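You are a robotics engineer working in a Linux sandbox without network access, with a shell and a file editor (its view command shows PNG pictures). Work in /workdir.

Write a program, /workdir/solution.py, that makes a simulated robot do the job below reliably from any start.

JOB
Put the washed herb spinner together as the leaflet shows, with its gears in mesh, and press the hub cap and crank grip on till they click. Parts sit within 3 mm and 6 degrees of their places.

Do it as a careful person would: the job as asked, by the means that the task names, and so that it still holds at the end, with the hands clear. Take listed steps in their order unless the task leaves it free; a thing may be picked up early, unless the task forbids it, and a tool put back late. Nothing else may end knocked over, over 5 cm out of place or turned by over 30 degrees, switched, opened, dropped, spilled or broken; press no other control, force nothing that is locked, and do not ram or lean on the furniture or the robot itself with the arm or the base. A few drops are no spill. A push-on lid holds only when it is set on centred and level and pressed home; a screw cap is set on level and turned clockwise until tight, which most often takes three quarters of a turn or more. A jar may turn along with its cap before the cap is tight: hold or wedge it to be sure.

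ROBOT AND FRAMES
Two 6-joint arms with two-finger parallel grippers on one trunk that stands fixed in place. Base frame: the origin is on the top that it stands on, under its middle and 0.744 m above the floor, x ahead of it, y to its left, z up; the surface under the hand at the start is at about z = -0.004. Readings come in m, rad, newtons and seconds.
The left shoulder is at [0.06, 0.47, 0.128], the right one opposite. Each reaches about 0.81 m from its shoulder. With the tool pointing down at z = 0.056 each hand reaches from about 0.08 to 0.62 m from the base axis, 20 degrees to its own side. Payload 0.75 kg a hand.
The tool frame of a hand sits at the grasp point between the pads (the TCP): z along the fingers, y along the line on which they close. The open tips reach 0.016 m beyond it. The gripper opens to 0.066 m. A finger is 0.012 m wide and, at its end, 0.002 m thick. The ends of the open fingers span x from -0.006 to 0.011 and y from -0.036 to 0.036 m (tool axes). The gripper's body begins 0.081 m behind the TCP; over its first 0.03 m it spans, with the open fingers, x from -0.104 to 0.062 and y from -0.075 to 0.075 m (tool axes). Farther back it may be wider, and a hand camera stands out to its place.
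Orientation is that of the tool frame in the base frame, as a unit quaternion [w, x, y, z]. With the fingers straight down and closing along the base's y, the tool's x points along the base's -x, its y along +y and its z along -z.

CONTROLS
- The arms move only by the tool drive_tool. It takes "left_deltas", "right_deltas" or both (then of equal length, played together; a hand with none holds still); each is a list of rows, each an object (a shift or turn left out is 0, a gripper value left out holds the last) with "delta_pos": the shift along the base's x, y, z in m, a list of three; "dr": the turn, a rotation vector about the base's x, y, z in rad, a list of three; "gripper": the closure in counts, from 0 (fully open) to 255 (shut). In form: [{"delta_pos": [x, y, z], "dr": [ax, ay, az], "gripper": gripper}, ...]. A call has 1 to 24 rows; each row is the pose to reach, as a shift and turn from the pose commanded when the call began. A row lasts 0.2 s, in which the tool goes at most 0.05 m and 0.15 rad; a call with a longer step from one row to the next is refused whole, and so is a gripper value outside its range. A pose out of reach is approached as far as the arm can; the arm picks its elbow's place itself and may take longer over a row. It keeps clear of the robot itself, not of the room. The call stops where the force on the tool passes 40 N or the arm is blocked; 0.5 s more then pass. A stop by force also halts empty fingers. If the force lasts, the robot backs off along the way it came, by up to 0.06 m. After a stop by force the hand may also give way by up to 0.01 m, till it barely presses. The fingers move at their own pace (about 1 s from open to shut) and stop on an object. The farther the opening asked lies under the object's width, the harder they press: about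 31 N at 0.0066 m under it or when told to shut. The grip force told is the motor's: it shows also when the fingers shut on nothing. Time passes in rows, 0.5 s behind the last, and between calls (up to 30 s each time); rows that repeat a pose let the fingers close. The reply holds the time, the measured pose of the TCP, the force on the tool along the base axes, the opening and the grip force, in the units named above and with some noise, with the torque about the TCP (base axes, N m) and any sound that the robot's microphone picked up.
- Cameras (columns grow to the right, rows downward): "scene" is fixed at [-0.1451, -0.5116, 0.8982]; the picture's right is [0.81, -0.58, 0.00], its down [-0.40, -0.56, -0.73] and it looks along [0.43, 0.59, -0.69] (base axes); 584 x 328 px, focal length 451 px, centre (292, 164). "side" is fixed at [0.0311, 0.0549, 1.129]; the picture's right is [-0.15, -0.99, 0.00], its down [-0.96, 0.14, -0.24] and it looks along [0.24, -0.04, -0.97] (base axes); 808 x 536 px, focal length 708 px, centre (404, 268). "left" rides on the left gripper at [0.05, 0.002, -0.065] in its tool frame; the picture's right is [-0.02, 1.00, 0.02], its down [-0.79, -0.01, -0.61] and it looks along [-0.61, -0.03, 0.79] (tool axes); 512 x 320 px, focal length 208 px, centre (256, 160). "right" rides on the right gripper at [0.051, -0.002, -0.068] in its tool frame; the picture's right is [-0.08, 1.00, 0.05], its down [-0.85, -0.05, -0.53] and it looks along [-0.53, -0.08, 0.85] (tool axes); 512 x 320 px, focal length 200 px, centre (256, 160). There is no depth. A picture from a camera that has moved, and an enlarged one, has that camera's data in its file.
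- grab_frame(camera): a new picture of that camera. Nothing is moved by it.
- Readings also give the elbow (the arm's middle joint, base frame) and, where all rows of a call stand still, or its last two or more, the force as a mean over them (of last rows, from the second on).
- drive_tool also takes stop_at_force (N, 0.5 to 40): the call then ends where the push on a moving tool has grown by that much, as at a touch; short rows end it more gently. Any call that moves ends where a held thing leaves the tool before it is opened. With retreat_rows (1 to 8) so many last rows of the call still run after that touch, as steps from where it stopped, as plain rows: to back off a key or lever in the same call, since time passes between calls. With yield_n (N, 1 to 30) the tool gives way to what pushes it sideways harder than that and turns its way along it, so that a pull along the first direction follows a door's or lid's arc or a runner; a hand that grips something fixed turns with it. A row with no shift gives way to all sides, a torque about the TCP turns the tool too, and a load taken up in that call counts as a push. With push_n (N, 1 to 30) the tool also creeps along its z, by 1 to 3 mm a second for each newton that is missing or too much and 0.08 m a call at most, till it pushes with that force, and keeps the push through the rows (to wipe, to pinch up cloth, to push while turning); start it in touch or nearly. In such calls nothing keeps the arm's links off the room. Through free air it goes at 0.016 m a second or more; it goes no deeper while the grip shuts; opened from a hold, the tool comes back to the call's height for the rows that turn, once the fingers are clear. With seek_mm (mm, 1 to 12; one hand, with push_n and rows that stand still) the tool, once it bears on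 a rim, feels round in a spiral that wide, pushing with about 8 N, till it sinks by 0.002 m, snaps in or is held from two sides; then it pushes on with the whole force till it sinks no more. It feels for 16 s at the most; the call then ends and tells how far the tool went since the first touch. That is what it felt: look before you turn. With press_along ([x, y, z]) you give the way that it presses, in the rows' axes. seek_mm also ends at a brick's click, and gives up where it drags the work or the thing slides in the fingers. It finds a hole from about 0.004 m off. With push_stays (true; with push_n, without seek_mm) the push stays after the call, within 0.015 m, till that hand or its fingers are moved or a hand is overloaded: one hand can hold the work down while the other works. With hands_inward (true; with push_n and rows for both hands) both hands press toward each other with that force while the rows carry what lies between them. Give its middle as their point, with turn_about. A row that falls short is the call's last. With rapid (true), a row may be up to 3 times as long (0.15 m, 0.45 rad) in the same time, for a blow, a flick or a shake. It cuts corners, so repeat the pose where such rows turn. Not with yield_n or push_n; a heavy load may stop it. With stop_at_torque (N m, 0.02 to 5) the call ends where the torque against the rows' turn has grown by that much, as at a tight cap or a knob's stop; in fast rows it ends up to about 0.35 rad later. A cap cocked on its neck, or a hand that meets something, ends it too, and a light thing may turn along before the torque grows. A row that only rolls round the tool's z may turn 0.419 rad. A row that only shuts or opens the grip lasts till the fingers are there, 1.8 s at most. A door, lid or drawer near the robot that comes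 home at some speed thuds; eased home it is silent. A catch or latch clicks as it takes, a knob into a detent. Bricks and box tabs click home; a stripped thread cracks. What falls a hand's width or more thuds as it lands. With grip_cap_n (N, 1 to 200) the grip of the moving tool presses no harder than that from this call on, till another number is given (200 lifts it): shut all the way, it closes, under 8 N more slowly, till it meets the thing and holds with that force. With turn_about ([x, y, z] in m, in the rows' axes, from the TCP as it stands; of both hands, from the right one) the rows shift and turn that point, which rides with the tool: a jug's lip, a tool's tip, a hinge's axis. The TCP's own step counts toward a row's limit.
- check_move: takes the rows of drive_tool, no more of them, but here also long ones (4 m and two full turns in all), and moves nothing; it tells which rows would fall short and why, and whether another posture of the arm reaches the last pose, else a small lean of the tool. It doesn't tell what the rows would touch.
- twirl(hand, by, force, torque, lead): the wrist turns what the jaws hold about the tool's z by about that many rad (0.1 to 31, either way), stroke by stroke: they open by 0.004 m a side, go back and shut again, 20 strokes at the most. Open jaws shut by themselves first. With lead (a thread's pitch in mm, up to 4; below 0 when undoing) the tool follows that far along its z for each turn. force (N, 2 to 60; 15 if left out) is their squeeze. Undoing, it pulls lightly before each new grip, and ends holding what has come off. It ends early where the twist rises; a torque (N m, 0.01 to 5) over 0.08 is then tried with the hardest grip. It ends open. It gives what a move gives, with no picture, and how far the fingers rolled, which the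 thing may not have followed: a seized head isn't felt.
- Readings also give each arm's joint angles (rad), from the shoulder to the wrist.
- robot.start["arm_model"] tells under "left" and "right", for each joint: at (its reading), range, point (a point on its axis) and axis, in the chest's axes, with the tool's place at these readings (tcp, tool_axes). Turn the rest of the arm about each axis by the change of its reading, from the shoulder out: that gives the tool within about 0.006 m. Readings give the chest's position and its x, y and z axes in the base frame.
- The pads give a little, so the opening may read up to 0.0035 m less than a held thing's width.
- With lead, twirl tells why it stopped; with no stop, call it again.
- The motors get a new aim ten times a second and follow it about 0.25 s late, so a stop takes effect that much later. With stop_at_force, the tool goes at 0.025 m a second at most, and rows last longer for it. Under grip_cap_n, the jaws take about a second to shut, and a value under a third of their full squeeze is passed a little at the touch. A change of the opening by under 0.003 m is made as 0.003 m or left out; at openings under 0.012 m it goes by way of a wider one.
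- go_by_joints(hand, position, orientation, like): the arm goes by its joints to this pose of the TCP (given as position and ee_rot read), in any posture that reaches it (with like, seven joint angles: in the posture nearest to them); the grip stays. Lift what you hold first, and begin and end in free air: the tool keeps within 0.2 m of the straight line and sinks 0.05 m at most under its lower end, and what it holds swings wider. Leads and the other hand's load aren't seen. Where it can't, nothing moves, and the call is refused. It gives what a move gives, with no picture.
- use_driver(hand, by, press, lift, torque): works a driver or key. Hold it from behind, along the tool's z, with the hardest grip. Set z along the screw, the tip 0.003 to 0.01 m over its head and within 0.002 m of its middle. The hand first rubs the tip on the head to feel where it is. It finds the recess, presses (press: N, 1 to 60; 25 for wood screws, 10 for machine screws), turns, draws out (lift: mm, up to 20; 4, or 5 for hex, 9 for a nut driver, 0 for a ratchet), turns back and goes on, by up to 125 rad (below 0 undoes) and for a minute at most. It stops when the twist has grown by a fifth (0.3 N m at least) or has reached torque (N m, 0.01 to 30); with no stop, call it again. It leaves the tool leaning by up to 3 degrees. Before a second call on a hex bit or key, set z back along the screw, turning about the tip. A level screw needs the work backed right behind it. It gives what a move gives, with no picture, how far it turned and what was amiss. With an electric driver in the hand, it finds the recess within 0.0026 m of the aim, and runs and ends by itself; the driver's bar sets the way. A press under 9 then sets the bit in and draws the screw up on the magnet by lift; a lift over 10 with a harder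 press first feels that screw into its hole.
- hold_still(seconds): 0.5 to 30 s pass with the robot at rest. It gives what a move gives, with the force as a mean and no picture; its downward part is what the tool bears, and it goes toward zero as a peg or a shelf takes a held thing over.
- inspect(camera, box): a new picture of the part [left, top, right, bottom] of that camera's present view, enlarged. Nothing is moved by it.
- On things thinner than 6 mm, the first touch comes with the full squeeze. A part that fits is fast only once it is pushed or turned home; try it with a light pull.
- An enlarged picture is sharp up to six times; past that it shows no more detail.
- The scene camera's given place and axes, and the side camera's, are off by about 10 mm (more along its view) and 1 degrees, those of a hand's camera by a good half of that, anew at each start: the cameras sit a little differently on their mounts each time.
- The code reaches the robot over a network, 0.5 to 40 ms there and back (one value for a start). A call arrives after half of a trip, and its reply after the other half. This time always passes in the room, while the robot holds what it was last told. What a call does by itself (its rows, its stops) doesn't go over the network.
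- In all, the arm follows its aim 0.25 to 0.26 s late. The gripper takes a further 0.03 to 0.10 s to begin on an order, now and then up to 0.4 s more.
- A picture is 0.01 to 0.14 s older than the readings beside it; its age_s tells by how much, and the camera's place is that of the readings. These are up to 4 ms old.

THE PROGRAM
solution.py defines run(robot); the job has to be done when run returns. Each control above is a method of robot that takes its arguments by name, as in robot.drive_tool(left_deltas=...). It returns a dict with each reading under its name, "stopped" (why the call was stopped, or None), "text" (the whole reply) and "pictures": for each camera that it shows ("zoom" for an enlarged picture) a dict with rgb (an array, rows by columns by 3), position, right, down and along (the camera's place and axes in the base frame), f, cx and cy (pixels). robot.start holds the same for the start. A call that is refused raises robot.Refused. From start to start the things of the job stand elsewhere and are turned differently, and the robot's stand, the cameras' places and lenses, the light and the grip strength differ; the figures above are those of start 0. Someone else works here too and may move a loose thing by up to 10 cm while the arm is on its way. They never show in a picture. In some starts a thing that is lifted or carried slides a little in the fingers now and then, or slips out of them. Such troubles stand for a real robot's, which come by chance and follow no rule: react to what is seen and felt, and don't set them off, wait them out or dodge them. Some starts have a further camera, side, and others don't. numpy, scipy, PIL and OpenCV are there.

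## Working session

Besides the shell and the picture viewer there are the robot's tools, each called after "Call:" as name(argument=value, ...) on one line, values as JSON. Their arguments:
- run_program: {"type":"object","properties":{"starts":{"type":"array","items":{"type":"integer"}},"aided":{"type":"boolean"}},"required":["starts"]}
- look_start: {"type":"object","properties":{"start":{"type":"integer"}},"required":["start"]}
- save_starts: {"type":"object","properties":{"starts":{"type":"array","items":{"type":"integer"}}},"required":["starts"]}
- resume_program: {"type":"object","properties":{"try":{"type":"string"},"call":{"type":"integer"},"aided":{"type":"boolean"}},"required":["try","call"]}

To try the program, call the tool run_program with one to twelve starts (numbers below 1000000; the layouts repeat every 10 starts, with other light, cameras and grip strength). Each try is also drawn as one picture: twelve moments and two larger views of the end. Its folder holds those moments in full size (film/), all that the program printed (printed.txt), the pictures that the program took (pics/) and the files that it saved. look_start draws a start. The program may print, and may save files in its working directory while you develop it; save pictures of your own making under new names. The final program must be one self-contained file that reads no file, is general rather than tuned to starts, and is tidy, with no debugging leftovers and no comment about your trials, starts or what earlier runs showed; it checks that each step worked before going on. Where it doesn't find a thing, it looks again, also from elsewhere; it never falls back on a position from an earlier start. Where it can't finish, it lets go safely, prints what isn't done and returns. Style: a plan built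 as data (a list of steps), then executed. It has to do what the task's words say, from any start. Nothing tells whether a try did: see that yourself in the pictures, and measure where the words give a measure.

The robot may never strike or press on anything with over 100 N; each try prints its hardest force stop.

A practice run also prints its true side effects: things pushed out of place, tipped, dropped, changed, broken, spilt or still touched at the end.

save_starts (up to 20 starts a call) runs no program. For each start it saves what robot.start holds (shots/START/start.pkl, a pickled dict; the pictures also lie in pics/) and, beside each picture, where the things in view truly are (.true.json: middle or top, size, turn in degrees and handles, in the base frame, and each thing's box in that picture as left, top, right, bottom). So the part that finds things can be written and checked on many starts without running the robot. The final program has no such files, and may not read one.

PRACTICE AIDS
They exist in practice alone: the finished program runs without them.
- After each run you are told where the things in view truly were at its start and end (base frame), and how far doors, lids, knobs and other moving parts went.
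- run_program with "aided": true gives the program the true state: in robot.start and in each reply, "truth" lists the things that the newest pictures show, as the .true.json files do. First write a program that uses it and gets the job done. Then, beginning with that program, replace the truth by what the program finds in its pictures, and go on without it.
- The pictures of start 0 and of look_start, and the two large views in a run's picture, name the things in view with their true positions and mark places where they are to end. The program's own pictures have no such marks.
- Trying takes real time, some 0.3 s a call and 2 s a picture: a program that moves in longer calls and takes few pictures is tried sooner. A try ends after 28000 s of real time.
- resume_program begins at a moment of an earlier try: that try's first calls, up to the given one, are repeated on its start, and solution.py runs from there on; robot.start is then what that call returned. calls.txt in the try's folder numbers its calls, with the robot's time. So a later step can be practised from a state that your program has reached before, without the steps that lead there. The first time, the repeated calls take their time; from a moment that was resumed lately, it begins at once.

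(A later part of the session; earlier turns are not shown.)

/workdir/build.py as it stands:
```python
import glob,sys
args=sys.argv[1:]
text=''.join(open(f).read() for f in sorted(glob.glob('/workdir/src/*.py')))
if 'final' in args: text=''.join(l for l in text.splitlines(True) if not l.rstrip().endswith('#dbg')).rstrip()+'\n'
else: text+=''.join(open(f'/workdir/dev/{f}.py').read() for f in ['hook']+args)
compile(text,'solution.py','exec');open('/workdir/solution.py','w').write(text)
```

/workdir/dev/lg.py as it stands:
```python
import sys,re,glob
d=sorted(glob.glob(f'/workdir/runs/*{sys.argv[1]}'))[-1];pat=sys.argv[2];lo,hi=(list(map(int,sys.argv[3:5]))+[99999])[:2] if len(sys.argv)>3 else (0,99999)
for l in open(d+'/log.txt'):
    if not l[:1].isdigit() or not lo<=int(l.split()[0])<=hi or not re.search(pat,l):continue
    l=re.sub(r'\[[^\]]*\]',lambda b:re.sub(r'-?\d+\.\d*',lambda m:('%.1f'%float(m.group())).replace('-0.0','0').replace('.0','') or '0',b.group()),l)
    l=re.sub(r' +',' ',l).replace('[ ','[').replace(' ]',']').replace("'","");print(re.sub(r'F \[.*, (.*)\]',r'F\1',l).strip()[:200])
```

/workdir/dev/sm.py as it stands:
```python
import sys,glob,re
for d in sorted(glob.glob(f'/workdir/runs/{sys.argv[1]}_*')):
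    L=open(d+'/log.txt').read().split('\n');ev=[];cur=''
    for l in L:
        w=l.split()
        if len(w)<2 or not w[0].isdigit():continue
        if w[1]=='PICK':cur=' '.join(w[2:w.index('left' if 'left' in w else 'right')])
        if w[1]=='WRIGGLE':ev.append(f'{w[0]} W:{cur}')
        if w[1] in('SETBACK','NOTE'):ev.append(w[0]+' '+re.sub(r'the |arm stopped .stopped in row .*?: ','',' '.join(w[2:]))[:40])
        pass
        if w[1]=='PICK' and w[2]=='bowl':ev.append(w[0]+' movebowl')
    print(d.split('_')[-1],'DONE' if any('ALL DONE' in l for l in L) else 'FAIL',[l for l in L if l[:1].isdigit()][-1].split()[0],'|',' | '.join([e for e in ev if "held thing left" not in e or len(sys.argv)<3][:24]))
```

Call:
run_program(starts=[94,95,96,98,99,101], aided=true)

```text
start 94: the program ran to its end; ended at 506 s after 593 calls; force stops 0; side effects: none; picture: runs/034_start94/film.png
truly, at the start (base frame, m): spinner bowl middle [0.408, 0.157, 0.033], turned -84.0 degrees; spinner basket middle [0.246, 0.369, 0.023], turned -121.0 degrees; drive plate middle [0.455, 0.406, 0.02], turned -80.0 degrees; spinner lid middle [0.468, -0.068, 0.007], turned -103.0 degrees; pinion gear middle [0.237, 0.5, 0.003], turned -98.0 degrees; idler gear middle [0.262, 0.233, 0.003], turned -93.0 degrees; idler gear middle [0.225, 0.157, 0.003], turned -84.0 degrees; idler gear middle [0.327, -0.175, 0.003], turned -127.0 degrees; crank wheel middle [0.282, -0.045, 0.015], turned -83.0 degrees; hub cap middle [0.256, 0.041, 0.001], turned 112.0 degrees; crank grip middle [0.358, -0.103, 0.007], turned 102.0 degrees; sediment cartridge middle [0.485, -0.409, 0.04], turned -105.0 degrees; filter housing middle [0.343, -0.33, 0.051], turned 102.0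 degrees; filter base middle [0.405, -0.563, 0.016], turned -113.0 degrees; resin cartridge middle [0.284, -0.381, 0.04], turned -107.0 degrees; seal ring middle [0.237, -0.504, 0.009], turned -108.0 degrees
truly, at the end (base frame, m): 
Not done: place pinion, place idler 1, place idler 2, place idler 3, place crank wheel, place hub cap, press hub cap, place crank grip, press crank grip - the fingers missed the pinion

start 95: the program ran to its end; ended at 332 s after 353 calls; force stops 0; side effects: none; picture: runs/034_start95/film.png
truly, at the start (base frame, m): spinner bowl middle [0.388, 0.118, 0.032], turned -100.0 degrees; spinner basket middle [0.529, 0.311, 0.022], turned -99.0 degrees; drive plate middle [0.358, 0.325, 0.019], turned -75.0 degrees; spinner lid middle [0.477, -0.038, 0.005], turned -74.0 degrees; pinion gear middle [0.49, 0.4, 0.001], turned -95.0 degrees; idler gear middle [0.322, -0.096, 0.001], turned -98.0 degrees; idler gear middle [0.24, 0.145, 0.001], turned -96.0 degrees; idler gear middle [0.226, 0.078, 0.001], turned -133.0 degrees; crank wheel middle [0.25, -0.042, 0.013], turned -92.0 degrees; hub cap middle [0.234, 0.248, -0.002], turned 80.0 degrees; crank grip middle [0.158, -0.138, 0.005], turned 112.0 degrees; sediment cartridge middle [0.421, -0.381, 0.038], turned -59.0 degrees; resin cartridge middle [0.352, -0.379, 0.038], turned -83.0 degrees; carbon cartridge middle [0.272, -0.392, 0.038], turned -42.0 degrees; filter base middle [0.4, -0.58, 0.016], turned -119.0 degrees; filter housing middle [0.485, -0.303, 0.053], turned 122.0 degrees
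truly, at the end (base frame, m): spinner bowl middle [0.388, 0.118, 0.032], turned -100.0 degrees; spinner basket middle [0.481, 0.197, 0.052], turned -136.0 degrees; drive plate middle [0.358, 0.325, 0.019], turned -75.0 degrees; spinner lid middle [0.477, -0.038, 0.005], turned -74.0 degrees; pinion gear middle [0.49, 0.4, 0.001], turned -95.0 degrees; idler gear middle [0.322, -0.096, 0.001], turned -98.0 degrees; idler gear middle [0.24, 0.145, 0.001], turned -96.0 degrees; idler gear middle [0.226, 0.078, 0.001], turned -133.0 degrees; crank wheel middle [0.25, -0.042, 0.013], turned -92.0 degrees; hub cap middle [0.234, 0.248, -0.002], turned 80.0 degrees; crank grip middle [0.158, -0.138, 0.005], turned 112.0 degrees; carbon cartridge middle [0.272, -0.392, 0.038], turned -42.0 degrees; resin cartridge middle [0.352, -0.379, 0.038], turned -83.0 degrees; purple lolly stick middle [0.368, 0.594, 0.04], turned -97.0 degrees; seal ring middle [0.213, -0.482, 0.007], turned -107.0 degrees; filter housing middle [0.189, -0.309, 0.053], turned 40.0 degrees
Not done: place basket, place drive plate, place lid, place pinion, place idler 1, place idler 2, place idler 3, place crank wheel, place hub cap, press hub cap, place crank grip, press crank grip - the basket is nowhere to be seen

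start 96: the program ran to its end; ended at 932 s after 1160 calls; force stops 0; side effects: none; picture: runs/034_start96/film.png
truly, at the start (base frame, m): spinner bowl middle [0.395, 0.217, 0.033], turned -121.0 degrees; spinner basket middle [0.486, 0.408, 0.024], turned -106.0 degrees; drive plate middle [0.283, 0.409, 0.02], turned -60.0 degrees; spinner lid middle [0.467, -0.039, 0.007], turned -98.0 degrees; pinion gear middle [0.32, -0.101, 0.003], turned -63.0 degrees; idler gear middle [0.384, -0.114, 0.003], turned -85.0 degrees; idler gear middle [0.269, 0.179, 0.003], turned -81.0 degrees; idler gear middle [0.206, 0.142, 0.003], turned -75.0 degrees; crank wheel middle [0.282, 0.014, 0.015], turned -74.0 degrees; hub cap middle [0.272, 0.27, 0.001], turned 118.0 degrees; crank grip middle [0.385, 0.543, 0.007], turned 80.0 degrees; filter housing middle [0.365, -0.195, 0.057], turned 116.0 degrees; filter housing middle [0.27, -0.233, 0.057], turned 86.0 degrees; purple lolly stick middle [0.28, 0.632, 0.042], turned -71.0 degrees; orange lolly stick middle [0.351, 0.656, 0.042], turned -71.0 degrees; filter housing middle [0.474, -0.271, 0.057], turned 91.0 degrees
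truly, at the end (base frame, m): spinner bowl middle [0.394, 0.216, 0.033], turned -122.0 degrees; spinner basket middle [0.395, 0.217, 0.032], turned -136.0 degrees; drive plate middle [0.395, 0.216, 0.082], turned -75.0 degrees; spinner lid middle [0.395, 0.216, 0.078], turned -63.0 degrees; pinion gear middle [0.395, 0.216, 0.085], turned -14.0 degrees; idler gear middle [0.409, 0.237, 0.085], turned 114.0 degrees; idler gear middle [0.37, 0.217, 0.085], turned -126.0 degrees; idler gear middle [0.407, 0.193, 0.085], turned -53.0 degrees; crank wheel middle [0.395, 0.215, 0.097], turned -136.0 degrees; hub cap middle [0.395, 0.216, 0.107], turned 162.0 degrees; crank grip middle [0.311, 0.585, 0.0], turned 90.0 degrees; seal ring middle [0.233, -0.424, 0.01], turned -90.0 degrees; seal ring middle [0.233, -0.521, 0.01], turned -90.0 degrees; purple lolly stick middle [0.28, 0.632, 0.042], turned -71.0 degrees; resin cartridge middle [0.343, -0.325, 0.04], turned -124.0 degrees; carbon cartridge middle [0.245, -0.316, 0.04], turned -88.0 degrees
Not done: place crank grip, press crank grip - the crank grip can't be got at

start 98: the program ran to its end; ended at 881 s after 1140 calls; force stops 0; side effects: none; picture: runs/034_start98/film.png
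truly, at the start (base frame, m): spinner bowl middle [0.396, 0.136, 0.038], turned -78.0 degrees; spinner basket middle [0.299, 0.34, 0.028], turned -100.0 degrees; drive plate middle [0.486, 0.364, 0.024], turned -76.0 degrees; spinner lid middle [0.449, -0.062, 0.01], turned -78.0 degrees; pinion gear middle [0.254, 0.116, 0.005], turned -113.0 degrees; idler gear middle [0.196, 0.15, 0.005], turned -93.0 degrees; idler gear middle [0.266, 0.163, 0.005], turned -96.0 degrees; idler gear middle [0.373, 0.448, 0.005], turned -74.0 degrees; crank wheel middle [0.266, -0.055, 0.018], turned -93.0 degrees; hub cap middle [0.282, -0.143, 0.003], turned 83.0 degrees; crank grip middle [0.309, -0.205, 0.01], turned 56.0 degrees; filter housing middle [0.356, -0.247, 0.058], turned 40.0 degrees; filter housing middle [0.26, -0.287, 0.058], turned 116.0 degrees; filter housing middle [0.451, -0.306, 0.058], turned 102.0 degrees; resin cartridge middle [0.359, -0.371, 0.042], turned -108.0 degrees; carbon cartridge middle [0.265, -0.386, 0.042], turned -111.0 degrees
truly, at the end (base frame, m): spinner bowl middle [0.397, 0.134, 0.038], turned -77.0 degrees; spinner basket middle [0.398, 0.134, 0.037], turned -110.0 degrees; drive plate middle [0.398, 0.134, 0.09], turned -112.0 degrees; spinner lid middle [0.398, 0.134, 0.085], turned -59.0 degrees; pinion gear middle [0.398, 0.134, 0.093], turned -172.0 degrees; idler gear middle [0.412, 0.11, 0.093], turned -63.0 degrees; idler gear middle [0.371, 0.133, 0.093], turned -113.0 degrees; idler gear middle [0.411, 0.157, 0.093], turned -112.0 degrees; crank wheel middle [0.398, 0.134, 0.106], turned -139.0 degrees; hub cap middle [0.398, 0.134, 0.116], turned 96.0 degrees; crank grip middle [0.37, 0.11, 0.125], turned -106.0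 degrees; purple lolly stick middle [0.275, 0.602, 0.044], turned -89.0 degrees; carbon cartridge middle [0.265, -0.386, 0.042], turned -111.0 degrees; orange lolly stick middle [0.35, 0.604, 0.044], turned -89.0 degrees; resin cartridge middle [0.359, -0.371, 0.042], turned -108.0 degrees; seal ring middle [0.201, -0.5, 0.013], turned -104.0 degrees

start 99: the program ran to its end; ended at 840 s after 1171 calls; force stops 0; side effects: none; picture: runs/034_start99/film.png
truly, at the start (base frame, m): spinner bowl middle [0.38, 0.207, 0.034], turned -101.0 degrees; spinner basket middle [0.279, 0.39, 0.025], turned -108.0 degrees; drive plate middle [0.471, 0.399, 0.021], turned -90.0 degrees; spinner lid middle [0.458, 0.006, 0.008], turned -87.0 degrees; pinion gear middle [0.253, 0.084, 0.004], turned -62.0 degrees; idler gear middle [0.409, -0.142, 0.004], turned -124.0 degrees; idler gear middle [0.226, 0.155, 0.004], turned -93.0 degrees; idler gear middle [0.306, 0.505, 0.004], turned -68.0 degrees; crank wheel middle [0.305, -0.021, 0.016], turned -60.0 degrees; hub cap middle [0.162, 0.23, 0.002], turned 72.0 degrees; crank grip middle [0.332, -0.162, 0.009], turned 95.0 degrees; green lolly stick middle [0.445, 0.613, 0.043], turned -104.0 degrees; orange lolly stick middle [0.372, 0.632, 0.043], turned -104.0 degrees; purple lolly stick middle [0.3, 0.651, 0.043], turned -104.0 degrees; filter housing middle [0.249, -0.27, 0.061], turned 99.0 degrees; filter housing middle [0.397, -0.255, 0.061], turned 96.0 degrees
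truly, at the end (base frame, m): spinner bowl middle [0.379, 0.207, 0.034], turned -101.0 degrees; spinner basket middle [0.379, 0.207, 0.033], turned -123.0 degrees; drive plate middle [0.38, 0.207, 0.083], turned -150.0 degrees; spinner lid middle [0.38, 0.207, 0.078], turned -56.0 degrees; pinion gear middle [0.38, 0.207, 0.085], turned -35.0 degrees; idler gear middle [0.392, 0.23, 0.085], turned 91.0 degrees; idler gear middle [0.355, 0.205, 0.085], turned -73.0 degrees; idler gear middle [0.394, 0.186, 0.085], turned -123.0 degrees; crank wheel middle [0.38, 0.207, 0.097], turned 13.0 degrees; hub cap middle [0.38, 0.207, 0.106], turned 103.0 degrees; crank grip middle [0.413, 0.214, 0.115], turned -54.0 degrees; carbon cartridge middle [0.296, -0.388, 0.041], turned -45.0 degrees; seal ring middle [0.199, -0.464, 0.01], turned -84.0 degrees; resin cartridge middle [0.321, -0.318, 0.041], turned -72.0 degrees; purple lolly stick middle [0.3, 0.651, 0.043], turned -104.0 degrees; seal ring middle [0.21, -0.559, 0.01], turned -84.0 degrees

start 101: the program ran to its end; ended at 456 s after 501 calls; force stops 0; side effects: none; picture: runs/034_start101/film.png
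truly, at the start (base frame, m): spinner bowl middle [0.424, 0.183, 0.036], turned -88.0 degrees; spinner basket middle [0.486, 0.329, 0.026], turned -93.0 degrees; drive plate middle [0.259, 0.361, 0.023], turned -89.0 degrees; spinner lid middle [0.442, -0.026, 0.009], turned -67.0 degrees; pinion gear middle [0.239, 0.217, 0.005], turned -39.0 degrees; idler gear middle [0.301, 0.171, 0.005], turned -76.0 degrees; idler gear middle [0.378, -0.137, 0.005], turned -70.0 degrees; idler gear middle [0.328, -0.107, 0.005], turned -89.0 degrees; crank wheel middle [0.292, 0.002, 0.017], turned -125.0 degrees; hub cap middle [0.2, 0.08, 0.003], turned 124.0 degrees; crank grip middle [0.421, 0.446, 0.009], turned 71.0 degrees; filter base middle [0.387, -0.556, 0.02], turned -89.0 degrees; resin cartridge middle [0.375, -0.335, 0.042], turned -136.0 degrees; sediment cartridge middle [0.494, -0.339, 0.042], turned -140.0 degrees; carbon cartridge middle [0.286, -0.332, 0.042], turned -43.0 degrees; seal ring middle [0.234, -0.462, 0.011], turned -109.0 degrees
truly, at the end (base frame, m): spinner bowl middle [0.436, 0.167, 0.036], turned -78.0 degrees; spinner basket middle [0.436, 0.167, 0.035], turned -89.0 degrees; drive plate middle [0.366, 0.247, 0.062], turned -126.0 degrees; spinner lid middle [0.442, -0.026, 0.009], turned -67.0 degrees; pinion gear middle [0.239, 0.217, 0.005], turned -39.0 degrees; idler gear middle [0.301, 0.171, 0.005], turned -76.0 degrees; idler gear middle [0.378, -0.137, 0.005], turned -70.0 degrees; idler gear middle [0.328, -0.107, 0.005], turned -89.0 degrees; crank wheel middle [0.292, 0.002, 0.017], turned -125.0 degrees; hub cap middle [0.2, 0.08, 0.003], turned 124.0 degrees; crank grip middle [0.421, 0.446, 0.009], turned 71.0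 degrees; seal ring middle [0.234, -0.462, 0.011], turned -109.0 degrees; carbon cartridge middle [0.286, -0.332, 0.042], turned -43.0 degrees; orange lolly stick middle [0.308, 0.632, 0.044], turned -87.0 degrees; purple lolly stick middle [0.233, 0.628, 0.044], turned -87.0 degrees; resin cartridge middle [0.375, -0.335, 0.042], turned -136.0 degrees
Not done: place drive plate, place lid, place pinion, place idler 1, place idler 2, place idler 3, place crank wheel, place hub cap, press hub cap, place crank grip, press crank grip - the drive plate is nowhere to be seen
```

```bash
cd /workdir && sed -i 's/ev\[:14\]/[e for e in ev if "held thing left" not in e or len(sys.argv)<3][:24]/' dev/sm.py; python dev/sm.py 034 x
```

```text
start101 FAIL 501 | 22 views of bowl do not agree | 130 movebowl | 155 slip bowl 8 | 322 drive plate is nowhere to be seen | 376 drive plate is nowhere to be seen | 430 drive plate is nowhere to be seen | 486 drive plate is nowhere to be seen
start94 FAIL 593 | 208 slip drive plate 6 | 302 slip lid 9 | 423 slip pinion 12 | 493 fingers missed pinion | 522 fingers missed pinion | 548 fingers missed pinion | 577 fingers missed pinion
start95 FAIL 353 | 146 slip basket 12 | 196 basket is nowhere to be seen | 243 basket is nowhere to be seen | 290 basket is nowhere to be seen | 338 basket is nowhere to be seen
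start96 FAIL 1160 | 114 slip basket 4 | 281 slip lid 8 | 399 slip pinion 13 | 623 slip idler 2 3 | 885 slip hub cap 9 | 947 W:hub cap | 1003 slip crank grip 5 | 1067 crank grip is nowhere to be seen | 1123 crank grip can't be got at | 1134 crank grip can't be got at | 1145 crank grip can't be got at
start98 DONE 1140 | 182 slip drive plate 8 | 247 W:drive plate | 286 slip lid 7 | 604 slip idler 3 3 | 788 slip hub cap 6
start99 DONE 1171 | 191 slip drive plate 11 | 303 slip lid 7 | 706 slip idler 3 4 | 803 W:idler 3 | 853 slip crank wheel 4 | 933 W:crank wheel
```

```bash
cd /workdir; python dev/lg.py 034_start101 'PICK|TEXT|SETBACK|move|PEEK|LOOK|grip' 235 275 | cut -c1-200; python dev/lg.py 034_start94 'PICK|TEXT|SETBACK|see|grip|spot' 424 495 | cut -c1-170 | awk '!/spot/ || $5>0.35'; python dev/lg.py 034_start96 'PICK|TEXT|SETBACK|spot' 1004 1124 | cut -c1-170| awk '!/spot/ || $5>0.35'
```

```text
236 move left [0 0 28 0 0 0] miss [0.4 0.4 -1.4 0 0.3 0.1] W [0.7 0.8 1.2 0.7 1.1 1.1]
237 move left [-13.7 -57 0 0.1 -0.3 -23.3] miss [1.3 1.7 3.6 0.1 -0.4 0.3] W [0.7 0.8 1.2 0.7 1.1 1.1]
240 PICK drive plate left -30.0 0.0 1 0.01 [261.6 361.6 -4.1]
242 move left [-175.3 191.9 -42.3 -0.1 0.4 8.5] miss [-1.8 -1.4 -4 0.2 0.5 -0.3] W [0.7 0.8 1.2 0.7 1.1 1.1]
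245 move left [1.5 1.8 -34.8 -0.2 -0.5 0.3] miss [2.1 0.8 -0.3 0 0.1 -0.1] W [0.7 0.8 1.2 0.7 1.1 1.1]
248 move left [-1.8 -1 -16 0 -0.1 0.1] miss [-0.5 0.3 -0.1 0.1 -0.1 0.3] W [0.7 0.8 1.2 0.6 1.1 1]
251 move left [-0.2 -0.4 -8.1 -0.1 0.1 -0.3] miss [-0.2 0.3 0.5 -0.1 -0.3 0.1] W [0.7 0.8 1.2 0.7 1.1 1.1]
260 grip 6.7 7.87
263 move left [0 0 35 0 0 0] miss [-0.1 0.6 0 0 -0.1 0.1] W [0.7 0.8 1.2 0.7 1.1 1]
265 LOOKOUTS [(25, -inf), (25, -inf), (25, -inf)]
266 TEXT stopped in row 14 (left hand): the held thing left the tool; the commanded pose is now the measured one stopped in row 14 (left hand): the held thing left the tool; the commanded pose is now 
266 SETBACK the left arm stopped (stopped in row 14 (left hand): the held thing left the tool; the commanded pose is now the measured one)
268 move right [0.2 0.5 -1.7 0 0.4 -0.1] miss [-1 1.3 -3.3 0.1 0.7 0] W [1 1 0.8 0.8 1 1]
271 move left [0 0 0 0 0 0] miss [0 0 0 0 0 0] W [0.7 0.8 1.2 0.7 1.1 1]
273 move left [0 0 39 0 0 0] miss [-0.8 0.7 -2.1 0.1 0.1 0] W [0.7 0.8 1.2 0.7 1.1 1]
275 move right [0.9 -1.8 5 -0.1 -1.1 0.2] miss [-0.3 1.4 0.7 0 -0.1 -0.1] W [1 1 0.8 0.8 1 1]
435 spot lid 0.0 0.65 786 off 4 [409.7 151.9 65.4] [-0.7 0.1] {pins: 0.56}
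440 spot pinion 0.0 0.55 102 off 3 [314.9 378.4 10] [37.1 -34] {foot: 0.49}
441 PICK pinion left -42.52 -15.0 1 14.54 [314.9 378.4 10]
445 see pinion 0.49 101 {foot: 0.44} d [-2.3 0.3 -0.4 0.9 1 -0.2] z 9.57 tilt [36.5 -33.7] yaw 138.0
448 see pinion 0.6 101 {foot: 0.59} d [-1.1 0 0.4 -0.6 -0.7 -0.1] z 9.99 tilt [36.8 -34.1] yaw 138.0
451 see pinion 0.58 100 {foot: 0.57} d [0.3 -0.2 0.9 0 0 0.1] z 10.86 tilt [36.8 -34] yaw 138.0
454 see pinion 0.57 100 {foot: 0.61} d [0.1 0 -0.4 -0.2 -0.2 0] z 10.46 tilt [36.9 -34.1] yaw 138.0
455 grip 24.4 25.08
457 see pinion 0.58 100 {foot: 0.65} d [-0.6 -0.5 0.3 -0.2 -0.4 0.8] z 10.73 tilt [37.5 -33.7] yaw 138.6
460 see pinion 0.62 100 {foot: 0.67} d [0 0 -0.1 0 0 0.1] z 45.16 tilt [37.2 -33.9] yaw 139.1
463 see pinion 0.66 100 {foot: 0.66} d [0.2 0 -0.1 0 -0.2 -0.1] z 30.76 tilt [51 1.5] yaw -3.5
478 spot pinion 0.0 0.82 74 off 5 [401.1 376.3 -3.7] [-0.9 0.2] {hex: 0.84, teeth: 0.2}
479 PICK pinion left -15.0 0.0 1 0.0 [401.1 376.3 -3.7]
483 see pinion 0.8 74 {hex: 0.83, teeth: 0.21} d [-1.3 1.4 0 0.1 -1.4 0.6] z -3.69 tilt [-1.4 -0.1] yaw 0.9
486 see pinion 0.62 74 {hex: 0.86, teeth: 0.16} d [-0.7 0.5 -0.3 -0.2 0.9 2.8] z -3.96 tilt [-0.4 0] yaw 3.7
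489 see pinion 0.54 74 {hex: 0.81, teeth: 0.16} d [0 0 -0.3 0.5 -0.6 -2] z -4.24 tilt [-1 -0.4] yaw 1.7
492 see pinion 0.55 74 {hex: 0.8, teeth: 0.16} d [-0.8 0.6 0.5 -0.6 1.5 2.1] z -3.74 tilt [0.5 0.1] yaw 3.8
493 grip 23.8 18.55
493 SETBACK the fingers missed the pinion
1020 spot wheel 0.0 0.56 356 off 5 [400.2 215.1 77.3] [-0.1 -0.1] {pins: 0.68}
1067 SETBACK the crank grip is nowhere to be seen
1078 spot wheel 0.0 0.56 357 off 4 [399.1 215.8 76] [0.1 -0.2] {pins: 0.67}
1097 spot grip 0.0 0.41 28 off 581 [664.2 33.7 -7.1] [0.4 0.5]
1123 SETBACK the crank grip cant be got at
```

```bash
cd /workdir; python build.py
```

```text
(no output)
```

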